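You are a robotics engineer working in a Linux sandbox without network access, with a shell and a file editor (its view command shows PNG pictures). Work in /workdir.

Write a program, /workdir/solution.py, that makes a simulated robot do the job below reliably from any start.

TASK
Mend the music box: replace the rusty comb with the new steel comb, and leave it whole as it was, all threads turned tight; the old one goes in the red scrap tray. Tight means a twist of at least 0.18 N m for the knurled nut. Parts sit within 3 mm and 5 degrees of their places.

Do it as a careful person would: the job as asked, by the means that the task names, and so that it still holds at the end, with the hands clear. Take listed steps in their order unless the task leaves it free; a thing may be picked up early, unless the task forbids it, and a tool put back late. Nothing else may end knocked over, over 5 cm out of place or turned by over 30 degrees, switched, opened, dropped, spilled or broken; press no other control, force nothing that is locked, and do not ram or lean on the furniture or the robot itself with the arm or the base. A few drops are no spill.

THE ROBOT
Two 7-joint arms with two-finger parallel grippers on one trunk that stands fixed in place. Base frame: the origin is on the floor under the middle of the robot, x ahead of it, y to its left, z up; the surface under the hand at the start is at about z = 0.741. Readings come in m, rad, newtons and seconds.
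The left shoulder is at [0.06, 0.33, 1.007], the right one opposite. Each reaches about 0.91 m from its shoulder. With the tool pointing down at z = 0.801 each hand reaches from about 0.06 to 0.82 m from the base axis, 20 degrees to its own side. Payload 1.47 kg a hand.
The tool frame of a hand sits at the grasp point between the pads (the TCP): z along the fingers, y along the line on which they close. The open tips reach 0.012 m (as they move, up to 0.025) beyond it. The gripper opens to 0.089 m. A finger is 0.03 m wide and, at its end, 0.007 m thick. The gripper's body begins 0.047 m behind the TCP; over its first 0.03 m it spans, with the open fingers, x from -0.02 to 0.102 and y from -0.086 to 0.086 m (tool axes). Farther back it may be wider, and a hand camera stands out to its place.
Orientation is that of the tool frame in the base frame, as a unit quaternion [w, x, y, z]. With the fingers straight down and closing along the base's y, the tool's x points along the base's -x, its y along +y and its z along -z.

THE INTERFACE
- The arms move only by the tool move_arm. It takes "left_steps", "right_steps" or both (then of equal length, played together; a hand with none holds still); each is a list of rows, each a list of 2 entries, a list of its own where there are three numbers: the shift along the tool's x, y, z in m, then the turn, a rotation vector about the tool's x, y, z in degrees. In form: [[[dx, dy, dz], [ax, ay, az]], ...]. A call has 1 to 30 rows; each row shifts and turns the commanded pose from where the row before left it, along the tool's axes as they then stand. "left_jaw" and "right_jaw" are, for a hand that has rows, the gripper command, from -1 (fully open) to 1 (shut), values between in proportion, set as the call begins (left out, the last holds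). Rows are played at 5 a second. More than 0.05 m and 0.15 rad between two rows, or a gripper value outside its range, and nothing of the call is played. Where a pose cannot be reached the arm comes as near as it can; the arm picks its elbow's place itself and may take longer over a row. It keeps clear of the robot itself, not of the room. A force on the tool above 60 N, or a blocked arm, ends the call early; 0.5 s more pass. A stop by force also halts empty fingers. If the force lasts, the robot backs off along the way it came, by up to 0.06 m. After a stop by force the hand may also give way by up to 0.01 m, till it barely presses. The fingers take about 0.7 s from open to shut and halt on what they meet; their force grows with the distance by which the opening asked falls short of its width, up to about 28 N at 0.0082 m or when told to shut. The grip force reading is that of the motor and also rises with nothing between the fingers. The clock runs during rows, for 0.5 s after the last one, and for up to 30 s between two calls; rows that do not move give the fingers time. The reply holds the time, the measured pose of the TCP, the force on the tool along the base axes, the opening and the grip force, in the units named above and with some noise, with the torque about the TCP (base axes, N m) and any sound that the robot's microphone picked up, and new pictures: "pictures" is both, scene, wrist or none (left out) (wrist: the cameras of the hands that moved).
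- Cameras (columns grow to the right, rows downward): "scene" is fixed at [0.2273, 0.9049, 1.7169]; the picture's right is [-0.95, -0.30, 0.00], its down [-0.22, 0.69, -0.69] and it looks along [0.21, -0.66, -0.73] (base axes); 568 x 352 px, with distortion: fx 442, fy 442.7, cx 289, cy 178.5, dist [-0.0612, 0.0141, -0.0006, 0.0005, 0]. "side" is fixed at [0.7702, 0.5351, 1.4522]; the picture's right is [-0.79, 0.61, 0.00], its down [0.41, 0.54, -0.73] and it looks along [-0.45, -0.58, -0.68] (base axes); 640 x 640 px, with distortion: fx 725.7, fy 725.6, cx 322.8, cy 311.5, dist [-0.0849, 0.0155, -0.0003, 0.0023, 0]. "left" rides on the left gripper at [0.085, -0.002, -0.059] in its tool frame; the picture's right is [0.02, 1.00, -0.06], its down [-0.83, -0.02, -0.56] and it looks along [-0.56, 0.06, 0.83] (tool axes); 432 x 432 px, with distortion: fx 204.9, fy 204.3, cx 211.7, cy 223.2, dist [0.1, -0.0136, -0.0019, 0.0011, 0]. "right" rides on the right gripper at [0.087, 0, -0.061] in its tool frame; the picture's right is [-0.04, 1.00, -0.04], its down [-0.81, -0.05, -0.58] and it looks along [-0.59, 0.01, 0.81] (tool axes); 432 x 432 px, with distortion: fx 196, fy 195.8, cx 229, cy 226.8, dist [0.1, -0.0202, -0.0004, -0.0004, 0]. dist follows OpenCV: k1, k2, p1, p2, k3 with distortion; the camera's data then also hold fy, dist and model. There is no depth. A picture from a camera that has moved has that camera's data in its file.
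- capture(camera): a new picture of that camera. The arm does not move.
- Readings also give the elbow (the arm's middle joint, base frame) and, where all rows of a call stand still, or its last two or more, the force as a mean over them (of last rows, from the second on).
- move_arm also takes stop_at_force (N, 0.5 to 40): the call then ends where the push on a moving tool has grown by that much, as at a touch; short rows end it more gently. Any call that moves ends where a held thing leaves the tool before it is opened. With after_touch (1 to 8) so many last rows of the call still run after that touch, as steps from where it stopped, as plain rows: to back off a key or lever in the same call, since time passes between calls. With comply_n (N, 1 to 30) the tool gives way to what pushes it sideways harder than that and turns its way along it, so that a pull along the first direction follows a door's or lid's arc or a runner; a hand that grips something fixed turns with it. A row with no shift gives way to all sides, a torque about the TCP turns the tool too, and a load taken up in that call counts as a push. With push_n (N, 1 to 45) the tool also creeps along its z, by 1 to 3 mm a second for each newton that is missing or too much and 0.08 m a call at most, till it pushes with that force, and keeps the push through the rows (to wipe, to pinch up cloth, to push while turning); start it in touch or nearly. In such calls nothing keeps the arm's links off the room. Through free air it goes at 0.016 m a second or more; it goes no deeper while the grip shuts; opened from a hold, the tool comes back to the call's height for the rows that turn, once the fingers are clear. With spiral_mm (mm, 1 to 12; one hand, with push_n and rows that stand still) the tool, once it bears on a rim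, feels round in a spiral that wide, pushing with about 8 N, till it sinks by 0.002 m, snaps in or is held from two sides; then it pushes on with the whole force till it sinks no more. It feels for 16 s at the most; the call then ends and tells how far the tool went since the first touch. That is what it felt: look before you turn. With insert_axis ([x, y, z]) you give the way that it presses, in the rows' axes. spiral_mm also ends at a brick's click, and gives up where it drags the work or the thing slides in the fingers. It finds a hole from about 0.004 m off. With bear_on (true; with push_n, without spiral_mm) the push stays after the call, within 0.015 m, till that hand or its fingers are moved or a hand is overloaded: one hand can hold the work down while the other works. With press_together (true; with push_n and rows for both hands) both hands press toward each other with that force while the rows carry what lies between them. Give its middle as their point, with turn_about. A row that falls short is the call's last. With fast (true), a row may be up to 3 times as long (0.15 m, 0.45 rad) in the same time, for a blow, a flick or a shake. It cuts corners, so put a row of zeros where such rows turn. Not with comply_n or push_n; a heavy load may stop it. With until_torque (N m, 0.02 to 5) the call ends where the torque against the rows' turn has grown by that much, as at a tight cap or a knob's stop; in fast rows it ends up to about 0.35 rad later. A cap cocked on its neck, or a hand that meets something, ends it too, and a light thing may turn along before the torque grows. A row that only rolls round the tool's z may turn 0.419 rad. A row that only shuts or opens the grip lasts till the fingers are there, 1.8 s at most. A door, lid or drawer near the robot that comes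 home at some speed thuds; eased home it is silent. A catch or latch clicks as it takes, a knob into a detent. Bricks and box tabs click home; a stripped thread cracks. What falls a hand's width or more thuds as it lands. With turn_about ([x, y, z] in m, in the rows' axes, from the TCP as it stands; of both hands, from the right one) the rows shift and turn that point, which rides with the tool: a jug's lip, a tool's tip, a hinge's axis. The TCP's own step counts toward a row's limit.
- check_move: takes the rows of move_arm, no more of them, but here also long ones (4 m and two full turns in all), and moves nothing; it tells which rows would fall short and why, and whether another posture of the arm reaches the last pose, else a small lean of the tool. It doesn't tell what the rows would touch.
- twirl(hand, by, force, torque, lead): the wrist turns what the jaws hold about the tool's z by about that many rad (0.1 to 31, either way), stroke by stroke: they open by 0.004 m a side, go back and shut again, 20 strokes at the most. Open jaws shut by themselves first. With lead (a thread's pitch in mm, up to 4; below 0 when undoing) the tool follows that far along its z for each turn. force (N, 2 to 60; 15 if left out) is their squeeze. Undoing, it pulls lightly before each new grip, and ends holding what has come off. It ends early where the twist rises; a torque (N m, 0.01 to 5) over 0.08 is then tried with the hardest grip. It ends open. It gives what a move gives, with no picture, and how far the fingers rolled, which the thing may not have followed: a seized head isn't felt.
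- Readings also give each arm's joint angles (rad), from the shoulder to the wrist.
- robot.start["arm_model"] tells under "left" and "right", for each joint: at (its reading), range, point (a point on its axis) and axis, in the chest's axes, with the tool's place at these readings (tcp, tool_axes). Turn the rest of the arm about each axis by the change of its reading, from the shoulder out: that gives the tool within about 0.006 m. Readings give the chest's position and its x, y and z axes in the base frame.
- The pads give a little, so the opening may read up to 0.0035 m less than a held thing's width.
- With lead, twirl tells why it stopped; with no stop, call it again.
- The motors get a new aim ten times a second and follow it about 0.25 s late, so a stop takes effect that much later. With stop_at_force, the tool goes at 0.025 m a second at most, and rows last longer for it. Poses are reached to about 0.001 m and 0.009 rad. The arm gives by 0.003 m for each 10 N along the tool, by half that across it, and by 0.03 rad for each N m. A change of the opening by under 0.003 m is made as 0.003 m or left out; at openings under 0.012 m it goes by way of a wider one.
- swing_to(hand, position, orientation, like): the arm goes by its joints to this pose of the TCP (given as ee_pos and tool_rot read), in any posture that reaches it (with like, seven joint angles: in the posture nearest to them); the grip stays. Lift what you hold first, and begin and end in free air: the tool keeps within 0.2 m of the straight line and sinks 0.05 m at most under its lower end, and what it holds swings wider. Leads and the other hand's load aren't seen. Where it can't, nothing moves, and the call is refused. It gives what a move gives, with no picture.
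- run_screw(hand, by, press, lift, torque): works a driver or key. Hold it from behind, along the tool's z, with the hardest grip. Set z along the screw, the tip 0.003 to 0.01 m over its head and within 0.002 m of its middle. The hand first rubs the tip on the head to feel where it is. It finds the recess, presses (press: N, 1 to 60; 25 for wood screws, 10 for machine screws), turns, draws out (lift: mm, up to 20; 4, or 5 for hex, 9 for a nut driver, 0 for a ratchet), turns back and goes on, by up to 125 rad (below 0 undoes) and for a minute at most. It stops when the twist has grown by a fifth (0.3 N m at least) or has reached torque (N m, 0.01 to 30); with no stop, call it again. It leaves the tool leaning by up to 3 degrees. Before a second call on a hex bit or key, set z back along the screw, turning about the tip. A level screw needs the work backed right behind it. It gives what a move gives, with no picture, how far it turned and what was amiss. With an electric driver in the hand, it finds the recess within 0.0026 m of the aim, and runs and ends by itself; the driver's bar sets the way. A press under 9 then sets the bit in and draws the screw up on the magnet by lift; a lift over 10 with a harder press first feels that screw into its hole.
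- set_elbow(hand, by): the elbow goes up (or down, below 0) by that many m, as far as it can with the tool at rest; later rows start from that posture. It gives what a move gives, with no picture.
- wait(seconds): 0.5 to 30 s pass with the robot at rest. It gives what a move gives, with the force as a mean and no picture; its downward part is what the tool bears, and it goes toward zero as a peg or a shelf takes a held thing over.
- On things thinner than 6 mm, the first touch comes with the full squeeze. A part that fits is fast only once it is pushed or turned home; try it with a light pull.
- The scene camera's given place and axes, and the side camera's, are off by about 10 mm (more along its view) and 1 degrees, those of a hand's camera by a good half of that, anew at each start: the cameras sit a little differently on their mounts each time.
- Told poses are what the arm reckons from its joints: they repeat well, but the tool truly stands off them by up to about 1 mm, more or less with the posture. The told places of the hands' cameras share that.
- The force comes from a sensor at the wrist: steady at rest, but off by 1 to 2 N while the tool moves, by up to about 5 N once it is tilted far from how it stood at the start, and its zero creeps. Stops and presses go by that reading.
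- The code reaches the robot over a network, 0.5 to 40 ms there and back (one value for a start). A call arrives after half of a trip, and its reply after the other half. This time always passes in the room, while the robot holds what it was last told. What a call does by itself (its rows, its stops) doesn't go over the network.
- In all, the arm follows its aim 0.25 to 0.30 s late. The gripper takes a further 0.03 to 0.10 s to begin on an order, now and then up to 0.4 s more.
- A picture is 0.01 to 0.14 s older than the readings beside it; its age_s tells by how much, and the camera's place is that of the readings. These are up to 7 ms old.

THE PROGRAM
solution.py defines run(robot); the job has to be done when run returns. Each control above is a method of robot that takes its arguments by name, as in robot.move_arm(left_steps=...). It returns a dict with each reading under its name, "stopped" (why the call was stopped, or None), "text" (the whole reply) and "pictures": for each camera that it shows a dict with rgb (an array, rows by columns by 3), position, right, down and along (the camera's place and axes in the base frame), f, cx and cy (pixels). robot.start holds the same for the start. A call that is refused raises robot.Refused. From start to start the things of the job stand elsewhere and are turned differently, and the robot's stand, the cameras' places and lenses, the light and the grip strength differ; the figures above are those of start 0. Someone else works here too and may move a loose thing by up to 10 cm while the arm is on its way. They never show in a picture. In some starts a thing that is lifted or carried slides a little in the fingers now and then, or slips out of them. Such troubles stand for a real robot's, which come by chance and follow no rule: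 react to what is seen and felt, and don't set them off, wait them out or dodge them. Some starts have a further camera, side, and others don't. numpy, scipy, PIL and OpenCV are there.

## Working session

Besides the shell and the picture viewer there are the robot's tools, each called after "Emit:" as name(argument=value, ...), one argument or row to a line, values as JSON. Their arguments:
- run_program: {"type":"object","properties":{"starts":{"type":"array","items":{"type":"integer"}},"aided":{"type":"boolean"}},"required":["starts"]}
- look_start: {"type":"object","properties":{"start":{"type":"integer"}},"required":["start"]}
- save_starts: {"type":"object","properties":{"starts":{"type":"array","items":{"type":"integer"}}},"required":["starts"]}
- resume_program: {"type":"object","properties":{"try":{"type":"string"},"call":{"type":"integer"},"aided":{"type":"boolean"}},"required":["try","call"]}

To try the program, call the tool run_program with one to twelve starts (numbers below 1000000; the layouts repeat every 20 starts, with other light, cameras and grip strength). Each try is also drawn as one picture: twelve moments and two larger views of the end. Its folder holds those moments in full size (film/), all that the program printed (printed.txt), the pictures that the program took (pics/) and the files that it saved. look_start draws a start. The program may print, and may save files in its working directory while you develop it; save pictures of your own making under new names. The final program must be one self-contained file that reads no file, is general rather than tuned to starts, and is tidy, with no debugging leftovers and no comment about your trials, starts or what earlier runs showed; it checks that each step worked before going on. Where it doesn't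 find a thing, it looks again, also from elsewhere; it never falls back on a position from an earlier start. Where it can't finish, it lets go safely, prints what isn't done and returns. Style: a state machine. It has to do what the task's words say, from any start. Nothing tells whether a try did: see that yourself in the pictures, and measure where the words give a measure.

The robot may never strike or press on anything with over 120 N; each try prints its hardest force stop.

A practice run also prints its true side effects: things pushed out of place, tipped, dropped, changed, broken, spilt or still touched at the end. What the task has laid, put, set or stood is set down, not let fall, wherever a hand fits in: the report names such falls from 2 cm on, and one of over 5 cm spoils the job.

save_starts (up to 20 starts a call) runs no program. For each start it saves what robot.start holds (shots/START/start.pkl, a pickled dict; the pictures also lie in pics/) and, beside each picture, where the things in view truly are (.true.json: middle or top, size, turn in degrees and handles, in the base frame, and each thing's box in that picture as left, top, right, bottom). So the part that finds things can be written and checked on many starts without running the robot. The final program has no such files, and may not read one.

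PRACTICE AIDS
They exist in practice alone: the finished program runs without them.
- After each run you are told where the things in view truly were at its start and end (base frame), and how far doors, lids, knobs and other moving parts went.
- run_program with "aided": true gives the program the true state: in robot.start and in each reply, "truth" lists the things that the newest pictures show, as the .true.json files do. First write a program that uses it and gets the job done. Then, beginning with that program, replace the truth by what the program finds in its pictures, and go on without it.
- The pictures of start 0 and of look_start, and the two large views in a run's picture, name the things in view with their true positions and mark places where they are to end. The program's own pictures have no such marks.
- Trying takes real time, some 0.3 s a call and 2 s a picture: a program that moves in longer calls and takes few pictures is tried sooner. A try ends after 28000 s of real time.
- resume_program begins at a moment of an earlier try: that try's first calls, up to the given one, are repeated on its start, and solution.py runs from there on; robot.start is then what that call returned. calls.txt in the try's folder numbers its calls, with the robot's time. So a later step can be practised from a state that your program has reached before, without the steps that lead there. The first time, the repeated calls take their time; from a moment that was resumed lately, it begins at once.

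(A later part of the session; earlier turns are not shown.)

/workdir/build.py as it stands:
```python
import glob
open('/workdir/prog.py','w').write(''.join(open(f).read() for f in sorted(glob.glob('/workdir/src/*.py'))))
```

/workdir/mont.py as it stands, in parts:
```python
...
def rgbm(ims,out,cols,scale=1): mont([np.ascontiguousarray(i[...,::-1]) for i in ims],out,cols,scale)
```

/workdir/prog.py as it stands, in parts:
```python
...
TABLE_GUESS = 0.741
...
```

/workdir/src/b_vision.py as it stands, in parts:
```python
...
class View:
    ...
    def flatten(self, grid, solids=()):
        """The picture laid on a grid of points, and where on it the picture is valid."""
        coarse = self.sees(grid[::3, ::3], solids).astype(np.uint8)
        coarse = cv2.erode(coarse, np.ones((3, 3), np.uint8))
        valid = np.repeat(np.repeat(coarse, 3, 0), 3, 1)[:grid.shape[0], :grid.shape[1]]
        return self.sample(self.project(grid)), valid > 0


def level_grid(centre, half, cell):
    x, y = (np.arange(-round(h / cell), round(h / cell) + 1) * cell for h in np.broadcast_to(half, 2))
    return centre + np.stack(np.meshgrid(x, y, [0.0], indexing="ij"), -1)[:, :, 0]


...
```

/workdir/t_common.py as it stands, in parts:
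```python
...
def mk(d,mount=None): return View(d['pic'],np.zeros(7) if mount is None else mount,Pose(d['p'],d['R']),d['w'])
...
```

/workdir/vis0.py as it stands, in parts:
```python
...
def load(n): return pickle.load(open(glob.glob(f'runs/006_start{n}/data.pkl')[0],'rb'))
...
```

```bash
cd /workdir && cat src/c_arm.py src/d_world.py
```

```text
# ---------------------------------------------------------------- arms
# An aim is [x, y, z, yaw, pitch, roll] of the tool; with all angles zero it points down.

DOWN = np.diag([-1.0, 1.0, -1.0])
STILL = [[0.0, 0.0, 0.0], [0.0, 0.0, 0.0]]


class Setback(Exception):
    """A step didn't work out; the job looks again and goes on."""


class GiveUp(Exception):
    """The job can't be finished."""


def tool_pose(aim):
    return Pose(aim[:3], Rotation.from_euler("ZYX", aim[3:]).as_matrix() @ DOWN)


def raised(aim, by):
    return aim + np.r_[UP * by, 0, 0, 0]


def drawn_back(aim, by):
    return aim - np.r_[tool_pose(aim).R[:, 2] * by, 0, 0, 0]


class Arm:
    """One arm. Rows count from the commanded pose, so that pose is kept here as aim."""

    def __init__(self, robot, side):
        self.robot, self.side = robot, side
        self.sign = 1 if side == "left" else -1
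        self.shoulder = np.array([0.06, 0.33 * self.sign, 1.007])
        self.mount = np.r_[np.zeros(6), 0.005]
        self.calibrated = False
        self.reply = robot.start
        self.aim = self.measured()

    def read(self, name):
        return np.array(self.reply[f"{self.side}_{name}"])

    @property
    def tool(self):
        w, x, y, z = self.read("tool_rot")
        return Pose(self.read("ee_pos"), Rotation.from_quat([x, y, z, w]).as_matrix())

    @property
    def opening(self):
        return float(self.read("grip_width"))

    @property
    def stopped(self):
        return self.reply["stopped"] or ""

    def bearing(self, point):
        """About the forearm's heading at a point, which is the one yaw the wrist can't take."""
        return np.arctan2(point[1] - 0.42 * self.sign, point[0] - 0.08)

    def aim_at(self, tool, twist=np.pi):
        """The aim for a tool pose, its yaw unwrapped around the given twist of the wrist."""
        yaw, pitch, roll = Rotation.from_matrix(tool.R @ DOWN).as_euler("ZYX")
        middle = self.bearing(tool.p) + self.sign * twist
        return np.r_[tool.p, middle + wrap(yaw - middle), pitch, roll]

    def measured(self):
        return self.aim_at(self.tool, self.read("joint angles")[6] + np.pi)

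    def twist(self, aim):
        return self.sign * (aim[3] - self.bearing(aim))

    def reaches(self, aim):
        wrist = drawn_back(aim, 0.25)[:3] - self.shoulder
        out = norm(wrist[:2])
        return out > 0.2 and np.hypot(out - 0.076, wrist[2]) < 0.62 and abs(self.twist(aim) - np.pi) < 2.75

    def upright(self, point, yaw):
        """An aim pointing down at a point, as near to the yaw as the wrist allows."""
        twist = np.clip(self.twist(self.aim_at(Pose(point, turn(UP * yaw) @ DOWN))), 0.5, 2 * np.pi - 0.5)
        return np.r_[point, self.bearing(point) + self.sign * twist, 0, 0]

    def play(self, rows, opening=None, **options):
        if opening is not None:
            options[f"{self.side}_jaw"] = float(np.clip(1 - 2 * opening / 0.089, -1, 1))
        self.reply = self.robot.move_arm(**{f"{self.side}_steps": rows}, **options)

    def pause(self, rows=1, opening=None, **options):
        self.play([STILL] * rows, opening, **options)

    def follow(self, aims, step=0.03, opening=None, stop_at_force=None):
        """Goes through the aims in straight lines. Gives False if it stopped at a touch."""
        path = [self.aim]
        for aim in aims:
            change = aim - path[-1]
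            count = int(np.ceil(max(norm(change[:3]) / step, np.abs(change[3:]).sum() / 0.14, 1)))
            path += list(np.linspace(path[-1], aim, count + 1)[1:])
        options = {"stop_at_force": stop_at_force} if stop_at_force else {}
        for first in range(0, len(path) - 1, 30):
            part = path[first:first + 31]
            poses = [tool_pose(aim) for aim in part]
            moves = [a.inverse() @ b for a, b in zip(poses, poses[1:])]
            self.play([[m.p.tolist(), Rotation.from_matrix(m.R).as_rotvec(degrees=True).tolist()]
                       for m in moves], opening, **options)
            self.aim, opening = part[-1], None
            if self.stopped:
                self.take_up(part)
                if stop_at_force and "force on the tool changed" in self.stopped:
                    return False
                raise Setback(self.stopped)
            if self.astray():
                self.pause(2)
                if self.astray():
                    self.aim = self.measured()
                    raise Setback("the arm fell short of its aim")
        return True

    def astray(self):
        error = self.measured() - self.aim
        return norm(error[:3]) > 0.005 or norm(error[3:]) > 0.04

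    def take_up(self, path):
        """After a stop, the commanded pose is where the tool got to on its path."""
        here = self.measured()
        line = np.concatenate([np.linspace(a, b, 40) for a, b in zip(path, path[1:])])
        off = norm((line - here) * [1, 1, 1, 0.2, 0.2, 0.2])
        self.aim = line[off.argmin()] if off.min() < 0.003 else here

    def settle(self, aim):
        """Goes to an aim in free air and takes out what error is left."""
        for _ in range(3):
            self.follow([aim], step=0.01)
            self.pause()
            error = self.measured() - aim
            if np.abs(error[:3]).max() < 0.0005 and np.abs(error[3:]).max() < 0.008:
                return
            self.aim = self.aim + 0.7 * error
        self.follow([aim], step=0.01)

    def feel(self, aim, force, step=0.002):
        """Moves gently toward an aim; gives True if it touched something on the way."""
        return not self.follow([aim], step=step, stop_at_force=force)

    def force(self):
        self.pause(3)
        return self.read("mean force")

    def look(self):
        self.pause(pictures="wrist")
        return View(self.reply["pictures"][self.side], self.mount, self.tool, self.opening)

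    def spiral(self, push):
        self.pause(5, push_n=push, spiral_mm=4)
        self.pause(2)
        self.aim = self.measured()

    def twirl(self, by, **options):
        """Gives how far the fingers rolled."""
        self.reply = self.robot.twirl(hand=self.side, by=by, force=20, **options)
        self.aim = self.measured()
        return abs(self.reply.get("fingers rolled", by))


# ---------------------------------------------------------------- the things

class Part:
    """A loose part: its shape, how it is gripped, its seat on the box and where it is now."""

    def __init__(self, name, scale, solid, outline, holes, bore, grip_height, seat):
        self.name = name
        self.solid = solid * scale
        self.shape = Shape(scaled(outline, scale), np.array(holes) * scale, bore * scale, None, 0.5)
        self.width, self.height = 2 * self.solid[0, 1, 0], self.solid[0, 1, 2]
        self.grip_height = grip_height
        self.seat = Pose(np.array(seat) * scale)
        self.round = len(holes) == 1
        self.toothed = len(solid) > 1
        self.pose = None
        self.sure = True
        self.on_studs = False


def make_nut(name, scale, y):
    return Part(name, scale, blocks((-0.013, 0.013, -0.013, 0.013, 0, 0.016)), circle(0, 0, 0.016, 0.0126, 28),
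                [(0, 0, 0.016)], 0.003, 0.003, (0, y, NUT_SEAT))


def make_bar(scale):
    return Part("clamp bar", scale, blocks((-0.009, 0.009, -0.052, 0.052, 0, 0.009)),
                rectangle(-0.009, 0.009, -0.052, 0.052, 0.009),
                [(0, STUD_Y, 0.009), (0, -STUD_Y, 0.009)], 0.0035, 0.002, (0, 0, BAR_SEAT))


def make_comb(name, scale):
    teeth = rectangle(0.009, 0.0415, -0.054, 0.054, 0.003)
    outline = np.r_[rectangle(-0.009, 0.009, -0.055, 0.055, 0.012), teeth[teeth[:, 3] > 0.5]]
    solid = blocks((-0.009, 0.009, -0.055, 0.055, 0, 0.012), (0.009, 0.0415, -0.054, 0.054, 0, 0.003))
    return Part(name, scale, solid, outline, [(0, STUD_Y, 0.012), (0, -STUD_Y, 0.012)], 0.0035, 0.005,
                (0, 0, COMB_SEAT))


class Tray:
    def __init__(self, pose, half):
        self.pose, self.half = pose, half

    @property
    def shape(self):
        x, y = self.half
        return Shape(rectangle(-x, x, -y, y, TRAY_RIM), channel=redness)

    @property
    def solid(self):
        x, y = self.half
        wall = 0.005
        return blocks((-x, wall - x, -y, y, 0, TRAY_RIM), (x - wall, x, -y, y, 0, TRAY_RIM),
                      (-x, x, -y, wall - y, 0, TRAY_RIM), (-x, x, y - wall, y, 0, TRAY_RIM),
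                      (-x, x, -y, y, 0, TRAY_FLOOR))

    def holds(self, part):
        points = self.pose.inside(part.pose(np.concatenate([corners(block) for block in part.solid])))
        return (np.abs(points[:, :2]) < self.half).all() and points[:, 2].min() < TRAY_FLOOR + 0.004

    def refit(self, views, solids=(), resize=True):
        """Fits the rim's place and size; gives how well the pictures bear it out."""
        slack = np.array([0.02, 0.02, 0.2] + [0.1 if resize else 1e-6] * 2)

        def unpack(x):
            x = x * slack
            return self.pose.nudged([x[0], x[1], 0, 0, 0, x[2]]), np.r_[1 + x[3:], 1]

        def residuals(x):
            pose, stretch = unpack(x)
            return np.concatenate([sighting.errors(pose, stretch=stretch) for sighting in sightings] + [x])

        for reach in (0.012, 0.006, 0.003):
            sightings = [Sighting(view, self.shape, self.pose, reach, solids) for view in views]
            self.pose, stretch = unpack(least_squares(residuals, np.zeros(5), max_nfev=15, x_scale=0.2).x)
            self.half = self.half * stretch[:2]
        return Fit(views, self.shape, self.pose, [0.001, 0.001, 0, 0, 0, 0], [0.002], solids).edges


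class Bench:
    """The table top as the survey shows it: where it is bare, and what stands around."""

    CELL = 0.005

    def __init__(self, views, table, solids):
        self.grid = level_grid(np.array([0.5, 0.0, table]), (0.4, 0.7), self.CELL)
        bare, seen, behind = (np.zeros(self.grid.shape[:2], bool) for _ in range(3))
        for view in views:
            rgb, valid = view.flatten(self.grid, solids)
            behind |= view.flatten(self.grid)[1] & ~valid
            log = np.log(cv2.medianBlur(rgb.astype(np.uint8), 3) + 12.0)
            colour = np.dstack([log[..., 0] - log[..., 1], log[..., 1] - log[..., 2], 0.2 * log[..., 1]])
            near = valid & (np.abs(self.grid[..., 0] - 0.42) < 0.15) & (np.abs(self.grid[..., 1]) < 0.45)
            bare |= valid & (norm((colour - np.median(colour[near], 0)) * [1, 0.6, 1]) < 0.14)
            seen |= valid
        other = cv2.morphologyEx(np.uint8(~bare & (seen | ~behind)), cv2.MORPH_OPEN, disc(2))
        leaflet, self.leaflet = self.find_leaflet(other & seen)
        self.beyond = (cv2.morphologyEx(other, cv2.MORPH_OPEN, disc(16)) | leaflet) > 0
        self.room = cv2.distanceTransform(1 - (other | leaflet), cv2.DIST_L2, 3) * self.CELL
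        self.inset = cv2.distanceTransform(np.uint8(~self.beyond), cv2.DIST_L2, 3) * self.CELL

    def find_leaflet(self, other):
        """The large thing at the back: its cells, and points on its face, which leans away."""
        back = other & (self.grid[..., 0] > 0.5) & (np.abs(self.grid[..., 1]) < 0.55)
        count, labels, stats, _ = cv2.connectedComponentsWithStats(np.uint8(back))
        cells, areas = np.zeros_like(other), stats[1:, cv2.CC_STAT_AREA]
        if count < 2 or areas.max() * self.CELL ** 2 < 0.012:
            return cells, np.zeros((0, 3))
        hull = cv2.convexHull(cv2.findNonZero(np.uint8(labels == areas.argmax() + 1)))
        cv2.fillConvexPoly(cells, hull, 1)
        hull = cv2.approxPolyDP(hull, 3, True)[:, 0]
        ends = self.grid[hull[:, 1], hull[:, 0]]
        sides = np.roll(ends, -1, 0) - ends
        front = (ends + sides / 2)[:, 0] < ends[:, 0].mean()
        foot = (np.abs(sides[:, 1]) * front).argmax()
        points = self.grid[::2, ::2][cells[::2, ::2] > 0]
        depth = np.abs(np.cross(unit(sides[foot]), points - ends[foot])[:, 2])
        return cells, points + np.minimum(0.015 + 1.5 * depth, 0.3)[:, None] * UP

    def at(self, layer, points):
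        cells = np.rint((np.asarray(points)[..., :2] - self.grid[0, 0, :2]) / self.CELL).astype(int)
        cells = np.clip(cells, 0, np.array(layer.shape) - 1)
        return layer[cells[..., 0], cells[..., 1]]


def disc(size):
    return cv2.getStructuringElement(cv2.MORPH_ELLIPSE, (size + 1, size + 1))


def find_box(views, centre, half):
    """The box by the edges of its brass plate: pose (or its half turn), scale and score."""
    grid = level_grid(centre + UP * PLATE_TOP, half, 0.003)
    plate = rectangle(*(np.array(PLATE) - [BOX_MIDDLE, BOX_MIDDLE, 0, 0]), 0)
    scales = (0.9, 0.94, 0.98, 1.02, 1.06, 1.1, 1.14)
    best = search(views, [scaled(plate, s) for s in scales], grid, np.radians(np.arange(-90, 90, 3)), goldness)
    score, middle, number = peaks(best, grid, 1, 0.05)[0]
    return middle @ Pose((-BOX_MIDDLE * scales[number], 0, -PLATE_TOP)), scales[number], score


def half_turned(box, scale):
    return box @ Pose.level((2 * BOX_MIDDLE * scale, 0, 0), np.pi)


def find_tray(views, centre, half, solids):
    grid = level_grid(centre + UP * 0.015, half, 0.003)
    halves = [np.array([x, y]) for x in (0.048, 0.056) for y in (0.072, 0.082)]
    outlines = [rectangle(-x, x, -y, y, 0) for x, y in halves]
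    best = search(views, outlines, grid, np.radians(np.arange(-90, 90, 4)), redness, solids)
    score, pose, number = peaks(best, grid, 1, 0.05)[0]
    return Tray(pose.shifted(-UP * 0.015), halves[number]), score
```

```bash
cd /workdir && cat src/e_job.py
```

```text
# ---------------------------------------------------------------- the workshop

class Workshop:
    """What is known of the bench, and the moves that keep clear of it."""

    def __init__(self, robot):
        self.arms = [Arm(robot, "left"), Arm(robot, "right")]
        self.box = self.scale = self.tray = self.bench = None
        self.parts = []
        self.held = None
        self.grip = None

    @property
    def table(self):
        return self.box.p[2]

    def place_box(self, box):
        self.box = box
        for part in self.parts:
            if part.on_studs:
                part.pose = box @ part.seat

    def solids(self, without=None):
        parts = [(part.pose, part.solid) for part in self.parts
                 if part.pose is not None and part not in (without, self.held)]
        return [(self.box, BOX_SOLID * self.scale), (self.tray.pose, self.tray.solid)] + parts

    def obstacles(self, without=None):
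        return np.concatenate([pose(skin(solid)) for pose, solid in self.solids(without)] + [self.bench.leaflet])

    def load(self, view):
        """The held part, as a solid that hides things in a view."""
        if not self.held:
            return []
        return [(view.tool @ self.grip.inverse(), self.held.solid + [[-0.004], [0.004]])]

    def clearance(self, pose, solid, points):
        """How far a solid stays from the points; nothing if it dips into the table."""
        if min(pose(corners(block))[:, 2].min() for block in solid) < self.table - 0.001:
            return 0.0
        near = points[norm(points[:, :2] - pose.p[:2]) < (0.15 if pose.R[2, 2] ** 2 > 0.95 else 0.33)]
        return gap(pose, solid, near).min(initial=1.0)

    def lowest(self, aim, outer, points, margin):
        """The lowest height for the tool at which its blocks, given by their corners, stay clear."""
        level = Pose.level([aim[0], aim[1], 0], aim[3])
        outer = level.inside(tool_pose(np.r_[aim[:2], 0, aim[3:]])(outer))
        low, high = outer.min(1) - margin, outer.max(1) + margin
        points = level.inside(points[norm(points[:, :2] - aim[:2]) < np.abs(outer[..., :2]).max() * 1.5 + margin])
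        under = ((points[:, None, :2] > low[:, :2]) & (points[:, None, :2] < high[:, :2])).all(-1)
        return (np.where(under, points[:, None, 2], 0).max(0, initial=self.table) - low[:, 2]).max()

    def travel(self, goal, opening=None, margin=0.02):
        """Takes the hand to an aim, over whatever is in the way; a part is carried low."""
        arm = self.arm
        outer = [corners(block) for block in hand_solid(max(arm.opening, opening or 0))]
        if self.held:
            outer += [self.grip.inside(corners(block)) for block in self.held.solid]
            margin = 0.009
        change, points = goal - arm.aim, self.obstacles()
        count = int(max(norm(change[:2]) / 0.012, np.abs(change[3:]).sum() / 0.1)) + 2
        path = np.linspace(arm.aim, goal, count)
        floor = np.array([self.lowest(aim, np.array(outer), points, margin) for aim in path])
        floor = np.maximum(floor, np.maximum(np.r_[floor[1:], 0], np.r_[0, floor[:-1]]))
        height = np.maximum(path[:, 2], floor)
        path[:, 2] = np.minimum(np.maximum.accumulate(height), np.maximum.accumulate(height[::-1])[::-1])
        if path[0, 2] > arm.aim[2] + 0.004:
            arm.follow(path[:1], step=0.012)
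        arm.follow([*path[1:], goal], step=0.012 if self.held else 0.02, opening=opening)

    def rest(self, arm):
        goal = arm.upright([0.3, 0.42 * arm.sign, self.table + 0.3], 0.6 * arm.sign)
        if norm(arm.aim[:3] - goal[:3]) > 0.01:
            working, self.arm = self.arm, arm
            try:
                self.travel(raised(arm.aim, max(self.table + 0.2 - arm.aim[2], 0)))
                self.travel(goal)
            finally:
                self.arm = working

    def use(self, arm):
        """Makes an arm the working one, with its camera calibrated and the other out of the way."""
        self.rest(self.arms[arm is self.arms[0]])
        self.arm = arm
        if not arm.calibrated:
            self.measure_box()

    def nearest_arm(self, point):
        return min(self.arms, key=lambda arm: max(norm((point - arm.shoulder)[:2]), 0.62)
                   - 0.01 * (arm is self.arm))

    def look_down(self, point, height, yaw=None, ahead=0.05):
        """A view from above a point; ahead puts the tool beyond it, and so the camera over it."""
        arm = self.arm
        yaw = arm.upright(point, arm.aim[3] if yaw is None else yaw)[3]
        goal = arm.upright(point + UP * height + ahead * heading(yaw), yaw)
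        for _ in range(20):
            if arm.reaches(goal):
                break
            outward = goal[:3] - arm.shoulder
            step = unit(outward * [1, 1, 0]) * (0.015 if norm(outward[:2]) < 0.4 else -0.015)
            goal = arm.upright(goal[:3] + step, yaw)
        goal[2] = max(goal[2], self.lowest(goal, np.array([corners(block) for block in hand_solid(0.089)]),
                                           self.obstacles(), 0.02))
        self.travel(goal, opening=None if self.held else 0.089)
        return arm.look()

    def measure_box(self, first=False):
        """Finds the box anew and calibrates the working camera on it; gives the nuts' heights."""
        arm = self.arm
        for attempt in range(4):
            middle = self.box((BOX_MIDDLE * self.scale, 0, 0))
            yaw = self.box.yaw + arm.sign * (0.4 + 0.8 * attempt)
            views = [self.look_down(middle, 0.26 + 0.02 * attempt, yaw, 0)]
            box, scale, score = find_box(views, middle, 0.28)
            if score < 0.45:
                continue
            if np.cos(box.yaw - self.box.yaw) < 0:
                box = half_turned(box, scale)
            if first:
                self.scale = scale
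            self.place_box(box @ Pose((BOX_MIDDLE * (scale - self.scale), 0, 0)))
            for angle, height, ahead in ((30, 0.19, 0.03), (90, 0.2, 0), (90, 0.145, 0.02),
                                         (150, 0.16, 0.04), (210, 0.19, 0.04)):
                views.append(self.look_down(self.box.p, height, self.box.yaw + arm.sign * np.radians(angle), ahead))
            for box in (self.box, half_turned(self.box, self.scale))[:1 + first]:
                box, scale, heights, edges, bores = calibrate(views, box, self.scale, first, self.load)
                if edges > 0.55 and (bores > 0.6 or not first):
                    self.scale, arm.calibrated = scale, True
                    self.place_box(box)
                    return heights
        raise GiveUp("the music box can't be made out")

    def box_unmoved(self, view):
        fit = Fit([view], plate_shape(self.scale), self.box, [0.005, 0.005, 0, 0, 0, 0.03], (0.004, 0.002),
                  box_cover(self.box, self.scale) + self.load(view))
        return (fit.edges > 0.5 and norm(fit.pose.p - self.box.p) < 0.0022
                and abs(wrap(fit.pose.yaw - self.box.yaw)) < 0.015)

    def measure_tray(self):
        for attempt in range(4):
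            view = self.look_down(self.tray.pose.p, 0.16 + 0.04 * attempt, self.arm.sign * 0.8 * attempt, 0.06)
            solids = [(self.box, BOX_SOLID * self.scale)] + self.load(view)
            tray, score = find_tray([view], self.tray.pose.p * [1, 1, 0] + UP * self.table, 0.25, solids)
            if score < 0.4:
                continue
            moved = norm(tray.pose.p - self.tray.pose.p) > 0.035
            self.tray = tray
            if tray.refit([view], solids) > 0.55 and not moved:
                return view
        raise GiveUp("the scrap tray can't be made out")


# ---------------------------------------------------------------- the job

ASIDE, TRAY, STUDS = "aside", "into the tray", "onto the studs"
TORQUE, LEAD = 0.24, 1.1
THREAD = 0.008


class Job(Workshop):
    """The state machine. Each state is a method that gives the name of the next one."""

    def __init__(self, robot):
        super().__init__(robot)
        self.steps = []
        self.setbacks = 0
        self.opening = self.goal = None

    @property
    def part(self):
        return self.steps[0][0]

    @property
    def place(self):
        return self.steps[0][1]

    def run(self, state="survey"):
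        while state != "done":
            try:
                state = getattr(self, state)()
            except (Setback, self.arm.robot.Refused) as setback:
                print(f"{state}: {setback}")
                self.setbacks += 1
                state = "recover" if self.setbacks < 15 else "give_up"
            except GiveUp as reason:
                print(reason)
                state = "give_up"

    # ---- finding the things

    def survey(self):
        for x, y, z in ((0.38, 0.2, 1.1), (0.46, 0.17, 1.15), (0.32, 0.26, 1.15)):
            views = []
            for arm in self.arms:
                arm.follow([arm.upright([x, y * arm.sign, z], 0)], opening=0.089)
            for arm in self.arms:
                views.append(arm.look())
            centre = np.array([0.45, 0, TABLE_GUESS])
            self.box, self.scale, box_score = find_box(views, centre, (0.3, 0.5))
            self.tray, tray_score = find_tray(views, centre, (0.3, 0.6), [(self.box, BOX_SOLID * self.scale)])
            if box_score > 0.42 and tray_score > 0.42:
                self.tray.refit(views)
                self.bench = Bench(views, self.table, self.solids())
                self.overview = views
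                return "calibrate"
        raise GiveUp("the music box or the scrap tray isn't in sight")

    def calibrate(self):
        self.arm = self.nearest_arm(self.box.p)
        self.rest(self.arms[self.arm is self.arms[0]])
        heights = self.measure_box(first=True)
        scale = self.scale
        nuts = [make_nut("left nut", scale, STUD_Y), make_nut("right nut", scale, -STUD_Y)]
        bar, old, new = make_bar(scale), make_comb("rusty comb", scale), make_comb("steel comb", scale)
        self.parts = [*nuts, bar, old, new]
        for part in (*nuts, bar, old):
            part.on_studs = True
        self.place_box(self.box)
        self.touch_bar()
        new.pose = self.spot_steel_comb(self.overview)
        new.sure = False
        self.steps = [(nuts[0], ASIDE), (nuts[1], ASIDE), (bar, ASIDE), (old, TRAY),
                      (new, STUDS), (bar, STUDS), (nuts[0], STUDS), (nuts[1], STUDS)]
        return "begin_step"

    def touch_bar(self):
        """Ties the camera's heights to the arm's, by a touch between the nuts."""
        arm = self.arm
        top = arm.upright(self.box((0, 0, NUT_SEAT * self.scale + FINGER_TIP)), self.box.yaw + arm.sign * np.pi / 2)
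        self.travel(raised(top, 0.055), opening=0.012)
        view = arm.look()
        if not self.box_unmoved(view):
            raise Setback("the box has been moved")
        if not arm.feel(raised(top, 0.025), 4, 0.004) and arm.feel(raised(top, -0.025), 3, 0.001):
            arm.pause(2)
            rise = arm.tool.p[2] - top[2]
            arm.follow([raised(top, 0.07)], step=0.01)
            arm.mount[:3] += view.told.R.T @ UP * rise
            self.place_box(self.box.shifted(UP * rise))
            self.tray.pose.p[2] = self.table
            return
        raise Setback("the clamp bar wasn't felt where it is seen")

    def spot_steel_comb(self, views):
        grid = level_grid(np.array([0.48, 0, self.table + 0.006]), (0.28, 0.6), 0.002)
        outline = scaled(rectangle(-0.025, 0.025, -0.055, 0.055, 0), self.scale)
        solids = [(pose, solid + [[-0.005], [0.005]]) for pose, solid in self.solids()]
        best = search(views, [outline], grid, np.radians(np.arange(-90, 90, 4)), greyness, solids,
                      self.bench.at(self.bench.inset, grid) > 0.02)
        return peaks(best, grid, 1, 0.05)[0][1].shifted(-UP * 0.006)

    def begin_step(self):
        self.setbacks = 0
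        if not self.steps:
            return "finish"
        print(f"{self.part.name} {self.place}")
        if self.place == TRAY:
            self.use(self.nearest_arm(self.tray.pose.p))
            self.measure_tray()
        return "locate" if self.part.sure else "search"

    def end_step(self):
        self.steps.pop(0)
        return "begin_step"

    def search(self):
        """Looks for the part round where it was last, then farther out."""
        part = self.part
        last = part.pose.p * [1, 1, 0] + UP * self.table
        for dx, dy, height in ((0, 0, 0.17), (0, 0, 0.22), (-0.1, 0, 0.2), (0, 0.14, 0.2), (0, -0.14, 0.2),
                               (0.1, 0, 0.2)):
            centre = last + [dx, dy, 0]
            self.use(self.nearest_arm(centre))
            view = self.look_down(centre, height, self.arm.aim[3] + (height > 0.21))
            fits = self.candidates(part, view, centre)
            if fits and fits[0].edges > 0.5 and fits[0].holes > 0.45:
                part.pose, part.sure = fits[0].pose, True
                return "locate"
        raise GiveUp(f"the {part.name} isn't in sight")

    def candidates(self, part, view, centre):
        shape, solids = part.shape, self.solids(part)
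        outline = np.concatenate([shape.outline] + [circle(*hole, shape.bore, 12) for hole in shape.holes])
        yaws = [0] if part.round else np.radians(np.arange(0, 180, 3))
        fits = []
        for level in (0, PLATE_TOP * self.scale):
            grid = level_grid(centre + UP * (level + part.height), 0.19, 0.0012)
            best = search([view], [outline[outline[:, 0] < part.width]], grid, yaws, None, solids)
            for _, pose, _ in peaks(best, grid, 4, 0.02):
                for flip in (0, np.pi)[:1 + part.toothed]:
                    start = pose @ Pose.level(-UP * part.height, flip)
                    fits.append(Fit([view], shape, start, [0.003, 0.003, 0.001, 0, 0, 0 if part.round else 0.05],
                                    (0.003, 0.0015), solids))
        return sorted(fits, key=lambda fit: -fit.edges - 0.5 * fit.holes)

    def locate(self):
        """Chooses a grip, and looks closely on the way to it."""
        part = self.part
        arm, grip, self.opening = self.choose_grip(part)
        self.use(arm)
        aim = arm.aim_at(part.pose @ grip)
        views = [] if part.on_studs else [self.look_down(part.pose.p, 0.14, aim[3])]
        self.travel(self.hover(aim), opening=self.opening)
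        views.append(arm.look())
        if part.on_studs:
            if not self.box_unmoved(views[0]):
                self.measure_box()
                raise Setback("the box has been moved")
        else:
            fit = Fit(views, part.shape, part.pose, [0.005, 0.005, 0.002, 0, 0, 0 if part.round else 0.05],
                      (0.004, 0.002, 0.0015), self.solids(part))
            if fit.edges < 0.45 or fit.holes < 0.55:
                part.sure = False
                raise Setback(f"the {part.name} isn't where it was")
            part.pose = fit.pose
        self.grip = grip
        return "grasp"

    def hover(self, aim):
        outer = np.array([corners(block) for block in hand_solid(self.opening)])
        return raised(aim, max(0.045, self.lowest(aim, outer, self.obstacles(), 0.015) - aim[2]))

    # ---- planning

    def grips(self, part):
        """Ways to hold a part, as (cost, tool pose in its frame, opening); the plain ones cost nothing."""
        angles = np.radians(np.arange(0, 360, 15) if part.round else [90, -90])
        slides = (0, 0.008, -0.008) if part.round else (0, 0.012, -0.012, 0.024, -0.024)
        for angle in angles:
            for slide in slides[:1 if part.on_studs else None]:
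                for rise in (0, 0.25 * part.height)[:1 if part.on_studs else None]:
                    for spare in (0.014, 0.008):
                        place = slide * heading(angle) + UP * (part.grip_height + rise + FINGER_TIP)
                        yield (20 * abs(slide) + 60 * rise + 0.1 * (spare < 0.01),
                               Pose(place, turn(UP * angle) @ DOWN), part.width + spare)

    def choose_grip(self, part):
        points, best = self.obstacles(part), (np.inf, None)
        for cost, grip, opening in sorted(self.grips(part), key=lambda option: option[0]):
            if cost > best[0]:
                break
            room = self.clearance(part.pose @ grip, hand_solid(opening), points)
            for arm in self.arms if room > 0.0015 else ():
                aim = arm.aim_at(part.pose @ grip)
                if not arm.reaches(aim):
                    continue
                total = cost + 60 * max(0.008 - room, 0) + 0.3 * (arm is not self.arm)
                total += 0.03 * abs(arm.twist(aim) - 2.2)
                if self.place != ASIDE:
                    goal = self.final_pose(part, arm, grip, points)
                    total += 1.5 if goal is None else 0.02 * abs(arm.aim_at(goal @ grip)[3] - aim[3])
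                if total < best[0]:
                    best = (total, (arm, grip, opening))
        if best[1] is None:
            raise GiveUp(f"the {part.name} can't be reached")
        return best[1]

    def final_pose(self, part, arm, grip, points):
        """Where the part ends this step if it is held so, or None if the arm can't get it there."""
        if self.place == TRAY:
            middle = part.solid[:, :, 0].min() / 2 + part.solid[:, :, 0].max() / 2
            poses = [self.tray.pose @ Pose.level(UP * TRAY_FLOOR, flip) @ Pose((shift - middle, 0, 0))
                     for flip in (0, np.pi) for shift in (0.006,)]
        elif norm(grip.p[:2]) > 0.004 or grip.R[2, 2] > -0.998:
            return None
        elif part.round:
            yaws = self.box.yaw + arm.sign * np.pi / 2 - grip.yaw + np.array([0, 0.5, -0.5])
            poses = [Pose.level(self.box(part.seat.p), yaw) for yaw in yaws]
        else:
            poses = [self.box @ part.seat @ Pose.level((0, 0, 0), flip) for flip in (0, np.pi)[:2 - part.toothed]]
        for pose in poses:
            if arm.reaches(arm.aim_at(pose @ grip)):
                return pose
        return None

    def parking_pose(self, part, points):
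        """A free place nearby, from which the part can be taken straight to its end."""
        arm, bench = self.arm, self.bench
        now = arm.tool @ self.grip.inverse()
        size = norm(part.solid[..., :2]).max()
        spots = bench.grid[::3, ::3] * [1, 1, 0] + UP * self.table
        spots = spots[(bench.room[::3, ::3] > size + 0.015) & (bench.inset[::3, ::3] > size + 0.035)]
        costs = norm(spots - now.p) + 1.5 * np.maximum(0.14 - bench.at(bench.inset, spots), 0)
        costs += 1.5 * np.maximum(self.box.inside(spots)[:, 0] - 0.03, 0)
        plain = [grip for cost, grip, _ in self.grips(part) if cost == 0]
        hand, fallback = hand_solid(part.width + 0.016), None
        for spot in spots[np.argsort(costs)]:
            if norm((points - spot)[:, :2]).min() < 0.045:
                continue
            for change in sorted(np.radians(np.arange(-180, 180, 15)), key=abs):
                pose = Pose.level(spot, now.yaw + change)
                aim = arm.aim_at(pose @ self.grip)
                if (not arm.reaches(aim) or abs(arm.twist(aim) - np.pi) > 2.55
                        or self.clearance(pose, part.solid, points) < 0.035
                        or self.clearance(pose @ self.grip, hand, points) < 0.015):
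                    continue
                fallback = fallback or pose
                if self.place == ASIDE or any(
                        other.reaches(other.aim_at(pose @ grip)) and self.final_pose(part, other, grip, points)
                        and self.clearance(pose @ grip, hand, points) > 0.01
                        for other in self.arms for grip in plain):
                    return pose
        if fallback is None:
            raise GiveUp(f"there is no room for the {part.name}")
        return fallback

    # ---- taking a part

    def holding(self, part):
        return abs(self.arm.opening - part.width) < 0.004

    def measure_grip(self, view):
        """Updates where the part sits in the fingers; gives False if it isn't seen there."""
        part = self.held
        pose = view.tool @ self.grip.inverse()
        slack = [0.0005, 0.0005, 0.005, 0, 0, 0] if part.round else [0.005, 0.005, 0.005, 0, 0, 0.02]
        fit = Fit([view], part.shape, pose, slack, (0.007, 0.003, 0.0015))
        if fit.holes < 0.45:
            return False
        if norm((fit.pose.p - pose.p)[:2]) < 0.0015:
            slack[:2] = 0.0003, 0.0003
            fit = Fit([view], part.shape, Pose([*pose.p[:2], fit.pose.p[2]], fit.pose.R), slack, (0.002, 0.0015))
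        self.grip = fit.pose.inverse() @ view.tool
        return True

    def grasp(self):
        part, arm = self.part, self.arm
        aim = arm.aim_at(part.pose @ self.grip)
        arm.settle(self.hover(aim))
        if arm.feel(aim, 5, 0.004):
            part.sure = False
            raise Setback(f"the fingers met something on the way to the {part.name}")
        if part.round and part.on_studs:
            return "unscrew"
        arm.pause(4, opening=0)
        if not self.holding(part):
            part.sure = False
            raise Setback(f"the {part.name} isn't between the fingers")
        self.held, self.grip = part, part.pose.inverse() @ arm.tool
        if not part.on_studs and not self.measure_grip(arm.look()):
            self.held, part.sure = None, False
            raise Setback(f"the {part.name} doesn't sit right in the fingers")
        return "lift"

    def unscrew(self):
        nut, arm = self.part, self.arm
        for _ in range(6):
            arm.twirl(-31, lead=-LEAD)
            if arm.stopped:
                break
        if "come off" not in arm.stopped or not self.holding(nut):
            nut.sure = False
            raise Setback(f"the {nut.name} didn't come off: {arm.stopped}")
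        self.held, self.grip = nut, Pose(UP * (nut.grip_height + FINGER_TIP), DOWN)
        return "lift"

    def lift(self):
        part, arm = self.part, self.arm
        underside = (arm.tool @ self.grip.inverse()).p[2]
        height = self.table + STUD_TIP * self.scale + 0.012 - underside if part.on_studs else 0.012
        top = raised(arm.aim, height)
        for _ in range(4):
            if not arm.feel(top, 12, 0.003):
                part.on_studs = False
                return "carry"
            top[:2] += self.ease(np.zeros(3))
        raise Setback(f"the {part.name} sticks")

    def ease(self, resting):
        """Gives way to the sideways force on the tool; gives the shift."""
        shift = np.clip((self.arm.force() - resting)[:2] * 0.0003, -0.001, 0.001)
        self.arm.follow([self.arm.aim + np.r_[shift, 0, 0, 0, 0]])
        return shift

    # ---- bringing it to its place

    def carry(self):
        part, arm = self.part, self.arm
        seen = self.measure_grip(arm.look())
        points = self.obstacles()
        self.goal = None
        if self.place == TRAY or (self.place == STUDS and seen):
            self.goal = self.final_pose(part, arm, self.grip, points)
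        if self.goal is None:
            self.goal, state = self.parking_pose(part, points), "set_aside"
            height = 0.016
        elif self.place == TRAY:
            state, height = "scrap", TRAY_RIM + 0.009
        else:
            state, height = "put_on", STUD_TIP * self.scale - part.seat.p[2] + 0.011
        self.travel(raised(arm.aim_at(self.goal @ self.grip), height))
        return state

    def set_down(self):
        """Lowers the part to the goal till it touches, lets go, and gives a view of it."""
        part, arm = self.held, self.arm
        above, aim = arm.aim, arm.aim_at(self.goal @ self.grip)
        touched = arm.feel(raised(aim, -0.008), 3, 0.0015)
        if not touched or arm.tool.p[2] > aim[2] + 0.008:
            arm.follow([above], step=0.005)
            raise Setback(f"the {part.name} found no level place")
        part.pose = Pose([*(arm.tool @ self.grip.inverse()).p[:2], self.goal.p[2]], self.goal.R)
        return self.let_go()

    def let_go(self):
        arm = self.arm
        arm.pause(3, opening=self.held.width + 0.01)
        self.held = None
        arm.follow([raised(arm.aim, 0.05)], step=0.008)
        return arm.look()

    def lies_there(self, part, view):
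        fit = Fit([view], part.shape, part.pose, [0.003, 0.003, 0, 0, 0, 0 if part.round else 0.04],
                  (0.004, 0.002), self.solids(part))
        part.sure = fit.edges > 0.45 and fit.holes > 0.45
        if part.sure:
            part.pose = fit.pose
        return part.sure

    def set_aside(self):
        part = self.part
        self.measure_grip(self.arm.look())
        if not self.lies_there(part, self.set_down()):
            raise Setback(f"the {part.name} doesn't lie as it was put")
        return "end_step" if self.place == ASIDE else "locate"

    def scrap(self):
        part, view = self.part, self.arm.look()
        self.measure_grip(view)
        rim = Fit([view], self.tray.shape, self.tray.pose, [0.003, 0.003, 0, 0, 0, 0.03], (0.004, 0.002),
                  [(self.box, BOX_SOLID * self.scale)] + self.load(view))
        if rim.edges < 0.45 or norm(rim.pose.p - self.tray.pose.p) > 0.004:
            self.measure_tray()
            raise Setback("the tray has been moved")
        self.lies_there(part, self.set_down())
        view = self.measure_tray()
        if not self.lies_there(part, view) or not self.tray.holds(part):
            raise Setback(f"the {part.name} isn't in the tray")
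        return "end_step"

    def put_on(self):
        """Threads the part onto the studs, feeling for them if it lands on their tips."""
        part, arm = self.part, self.arm
        view = arm.look()
        if not self.box_unmoved(view):
            self.measure_box()
            raise Setback("the box has been moved")
        if not self.measure_grip(view):
            raise Setback(f"the {part.name} doesn't sit right in the fingers")
        home = arm.aim_at(self.goal @ self.grip)
        tips = STUD_TIP * self.scale - part.seat.p[2]
        enough = tips - 0.003 if part.round else 0.002
        above = raised(home, tips + 0.004)
        arm.settle(above)
        resting = arm.force()
        for attempt in range(4):
            arm.feel(raised(home, -0.003), 6, 0.0015)
            if tips - 0.003 < arm.tool.p[2] - home[2] and attempt:
                arm.spiral(8)
                home[:2] = arm.aim[:2]
            if arm.tool.p[2] - home[2] < enough:
                break
            home[:2] += self.ease(resting)
        else:
            arm.follow([raised(above, 0.006)], step=0.003)
            raise Setback(f"the {part.name} won't go onto the studs")
        part.on_studs, part.pose = True, self.box @ part.seat
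        if part.round:
            return "tighten"
        self.let_go()
        return "end_step"

    def tighten(self):
        nut, arm = self.part, self.arm
        underside = (arm.tool @ self.grip.inverse()).p[2]
        arm.pause(3, opening=nut.width + 0.01)
        self.held = None
        lowest = nut.pose.p[2] + THREAD * self.scale
        arm.settle(np.r_[nut.pose.p[:2], max(min(underside, lowest + 0.002), lowest) + nut.grip_height + FINGER_TIP,
                         arm.aim[3:]])
        rolled = 0
        while rolled < 70:
            rolled += arm.twirl(31, lead=LEAD, torque=TORQUE)
            if arm.stopped:
                break
        tight = "rose to the torque" in arm.stopped
        arm.follow([raised(arm.aim, 0.05)], step=0.008)
        fit = Fit([arm.look()], nut.shape, nut.pose, [0.0003, 0.0003, 0.006, 0, 0, 0], (0.006, 0.002, 0.0015))
        if not tight or fit.holes < 0.5 or fit.pose.p[2] > nut.pose.p[2] + 0.002:
            raise GiveUp(f"the {nut.name} isn't tight on its seat")
        return "end_step"

    # ---- trouble, and the end

    def recover(self):
        arm = self.arm
        arm.pause(2)
        if self.held and self.holding(self.held):
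            return "carry"
        if self.held:
            lost, self.held = self.held, None
            lost.pose, lost.sure, lost.on_studs = arm.tool @ self.grip.inverse(), False, False
        arm.pause(3, opening=max(arm.opening + 0.008, 0.03))
        arm.follow([raised(arm.aim, max(self.table + 0.15 - arm.aim[2], 0))], step=0.01)
        if not self.steps:
            return "survey"
        return "locate" if self.part.sure else "search"

    def finish(self):
        for arm in self.arms:
            self.rest(arm)
        print("The music box is mended.")
        return "done"

    def give_up(self):
        print("Not done:", ", ".join(f"{part.name} {place}" for part, place in self.steps) or "the whole job")
        for arm in self.arms:
            self.rest(arm)
        return "done"


def run(robot):
    Job(robot).run()
```

```bash
cd /workdir && cat t6.py t_common.py mont.py vis0.py; ls runs/006_start21 runs/005_start0 shots/0 start0/pics pics | head -80
```

```text
from t_common import *
ims=[]
for n in S:
    D=load(n); T=truth(D); V=[mk(d) for d in D if d['tag']=='survey']; t=time.time()
    box,s,sc=find_box(V,np.array([.45,0,TABLE_GUESS]),(.3,.5)); sol=[(box,BOX_SOLID*s)]
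    tray,ts=find_tray(V,np.array([.45,0,TABLE_GUESS]),(.3,.6),sol); e=tray.refit(V[1:],sol)
    tr=[t for d in D[:2] for t in d['truth'] if t['name']=='red scrap tray'][0]
    B=Bench(V,TABLE_GUESS,sol+[(tray.pose,tray.solid)])
    print(n,((box.p-T['m'])[:2]*1e3).round(),'%.0f %.2f %.2f'%(np.degrees(box.yaw-T['b']),s-T['s'],sc),'tray %.2f %.2f'%(ts,e),((tray.pose.p-tr['top'])[:2]*1e3).round(),((tray.half[::-1]*2-tr['size'])*1e3).round(),'%.1f'%(time.time()-t))
    a,va=V[0].flatten(B.grid); b,vb=V[1].flatten(B.grid); im=np.where(((B.grid[...,1]>0)&va|~vb)[...,None],a,b)*(va|vb)[...,None]
    im[(B.room==0)&~B.beyond]=(0,255,0); im[B.beyond]=im[B.beyond]*.5+(0,0,120); L=B.leaflet; ii=np.rint((L[:,:2]-B.grid[0,0,:2])/.005).astype(int); im[ii[:,0],ii[:,1]]=np.outer((L[:,2]-.741)/.3,[255,0,0])
    ims.append(im[::-1,::-1].astype(np.uint8))
rgbm(ims,'v/a.png',3,2)
import pickle,glob,time,numpy as np,cv2
from prog import *
from vis0 import load,S,truth
from mont import rgbm
np.set_printoptions(precision=4,suppress=True,linewidth=200)
C=pickle.load(open('/workdir/cal.pkl','rb'))
def mk(d,mount=None): return View(d['pic'],np.zeros(7) if mount is None else mount,Pose(d['p'],d['R']),d['w'])
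def draw(v,pts,col=(0,255,0),k=3,im=None):
    if im is None: im=cv2.resize(v.image.astype(np.uint8),None,fx=k,fy=k,interpolation=cv2.INTER_CUBIC)
    uv=v.project(pts) if pts.shape[-1]==3 else pts
    for u in uv.reshape(-1,2): cv2.circle(im,(int((u[0]+.5)*k),int((u[1]+.5)*k)),1,col,-1)
    return im
import sys,cv2,numpy as np
def mont(ims,out,cols,scale=1):
    ims=[cv2.resize(i,None,fx=scale,fy=scale,interpolation=cv2.INTER_CUBIC if scale>1 else cv2.INTER_AREA) if scale!=1 else i for i in ims]
    h=max(i.shape[0] for i in ims); w=max(i.shape[1] for i in ims)
    rows=(len(ims)+cols-1)//cols
    M=np.zeros((rows*h,cols*w,3),np.uint8)
    for k,i in enumerate(ims): M[k//cols*h:k//cols*h+i.shape[0],k%cols*w:k%cols*w+i.shape[1]]=i
    cv2.imwrite(out,M)
if __name__=='__main__':
    ims=[]
    for f in sys.argv[4:]:
        i=cv2.imread(f); cv2.putText(i,f.split('/')[-1][:-4],(2,12),0,0.4,(255,255,255),1); ims.append(i)
    mont(ims,sys.argv[1],int(sys.argv[2]),float(sys.argv[3]))
def rgbm(ims,out,cols,scale=1): mont([np.ascontiguousarray(i[...,::-1]) for i in ims],out,cols,scale)
import numpy as np, cv2, pickle, glob
from scipy.spatial.transform import Rotation as Rot
np.set_printoptions(precision=4,suppress=True,linewidth=200)
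class View:
    def __init__(s,pic,p=None,R=None):
        s.rgb=pic['rgb']; s.K=(pic['f'],pic.get('fy',pic['f']),pic['cx'],pic['cy']); s.dist=np.array(pic['dist'])
        s.c=np.array(pic['position']); A=np.array([pic['right'],pic['down'],pic['along']]).T
        U,_,Vt=np.linalg.svd(A); s.A=U@Vt; s.p=p; s.R=R
    def project(s,P):
        Q=(P-s.c)@s.A; z=np.maximum(Q[...,2],1e-3); x=Q[...,0]/z; y=Q[...,1]/z
        k1,k2,p1,p2,k3=s.dist; r2=np.minimum(x*x+y*y,3.0); g=1+r2*(k1+r2*(k2+r2*k3))
        return np.stack([s.K[0]*(x*g+2*p1*x*y+p2*(r2+2*x*x))+s.K[2],s.K[1]*(y*g+p1*(r2+2*y*y)+2*p2*x*y)+s.K[3]],-1)
    def top(s,c,yaw,half,res):
        u=np.arange(-half[0],half[0],res); v=np.arange(-half[1],half[1],res)
        U,V=np.meshgrid(u,v); f=np.array([np.cos(yaw),np.sin(yaw),0]); l=np.array([-f[1],f[0],0])
        uv=s.project(c-V[...,None]*f-U[...,None]*l).astype(np.float32)
        return cv2.remap(s.rgb,uv[...,0],uv[...,1],cv2.INTER_CUBIC)
def load(n): return pickle.load(open(glob.glob(f'runs/006_start{n}/data.pkl')[0],'rb'))
S=[21,22,23,25,26,27,28,31,32,36,38,39]
def truth(D):
    T={}
    for d in D[:10]:
        for t in d.get('truth',[]):
            if 'centre' in t: T.setdefault(t['name'],{})[tuple(t['centre'])]=t
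    box=list(T['cylinder music box'].values())[0]; nuts=[np.array(k) for k in T['knurled nut']][:2]
    return dict(box=box,nuts=nuts,s=box['size'][0]/0.26,z0=box['foot_top_z'][0],b=np.radians(box['yaw']+90),m=(nuts[0]+nuts[1])/2,T=T)
pics:

runs/005_start0:
calls.txt
film.png
printed.txt
solution.py

runs/006_start21:
calls.txt
data.pkl
film.png
printed.txt
solution.py

shots/0:
pics
start.pkl

start0/pics:
000_left.json
000_left.png
000_right.json
000_right.png
000_scene.json
000_scene.png
000_side.json
000_side.png
```

View /workdir/start0/pics/000_side.png

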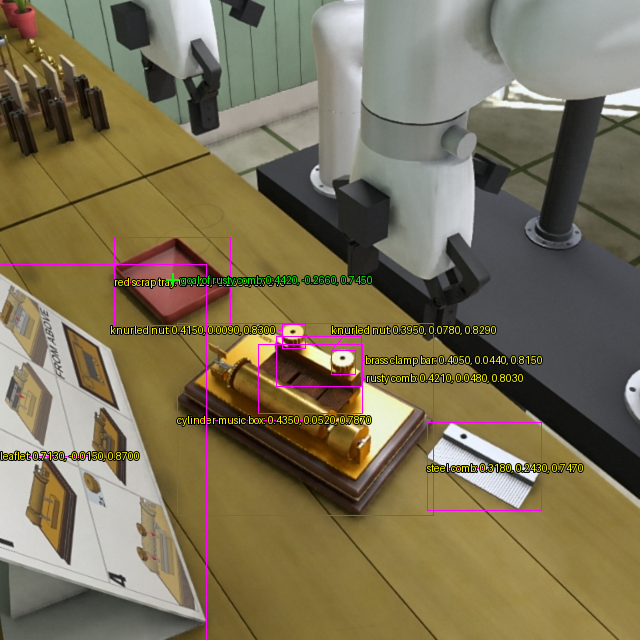

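```bash
cd /workdir && python3 build.py && cat > t7.py <<'EOF'
from t_common import *
ims=[]
for n in S:
    D=load(n); V=[mk(d) for d in D if d['tag']=='survey']
    grid=level_grid(np.array([0.5,0,TABLE_GUESS]),(0.4,0.7),0.005)
    row=[]
    for v in V:
        a,va=v.flatten(grid); row.append((a*va[...,None]).astype(np.uint8)[::-1,::-1])
    ims+=row
    print(n,[(t['name'],t.get('centre',t.get('top')),t['size'],t.get('yaw')) for t in D[0]['truth'] if 'leaflet' in t['name']])
rgbm(ims,'v/a.png',6,1)
EOF
python3 t7.py
```

```text
21 []
22 []
23 []
25 [('leaflet', [0.684, 0.052, 0.86], [0.389, 0.178, 0.246], -89.0)]
26 []
27 []
28 []
31 []
32 []
36 []
38 [('leaflet', [0.711, 0.203, 0.89], [0.455, 0.208, 0.287], -89.0)]
39 []
```

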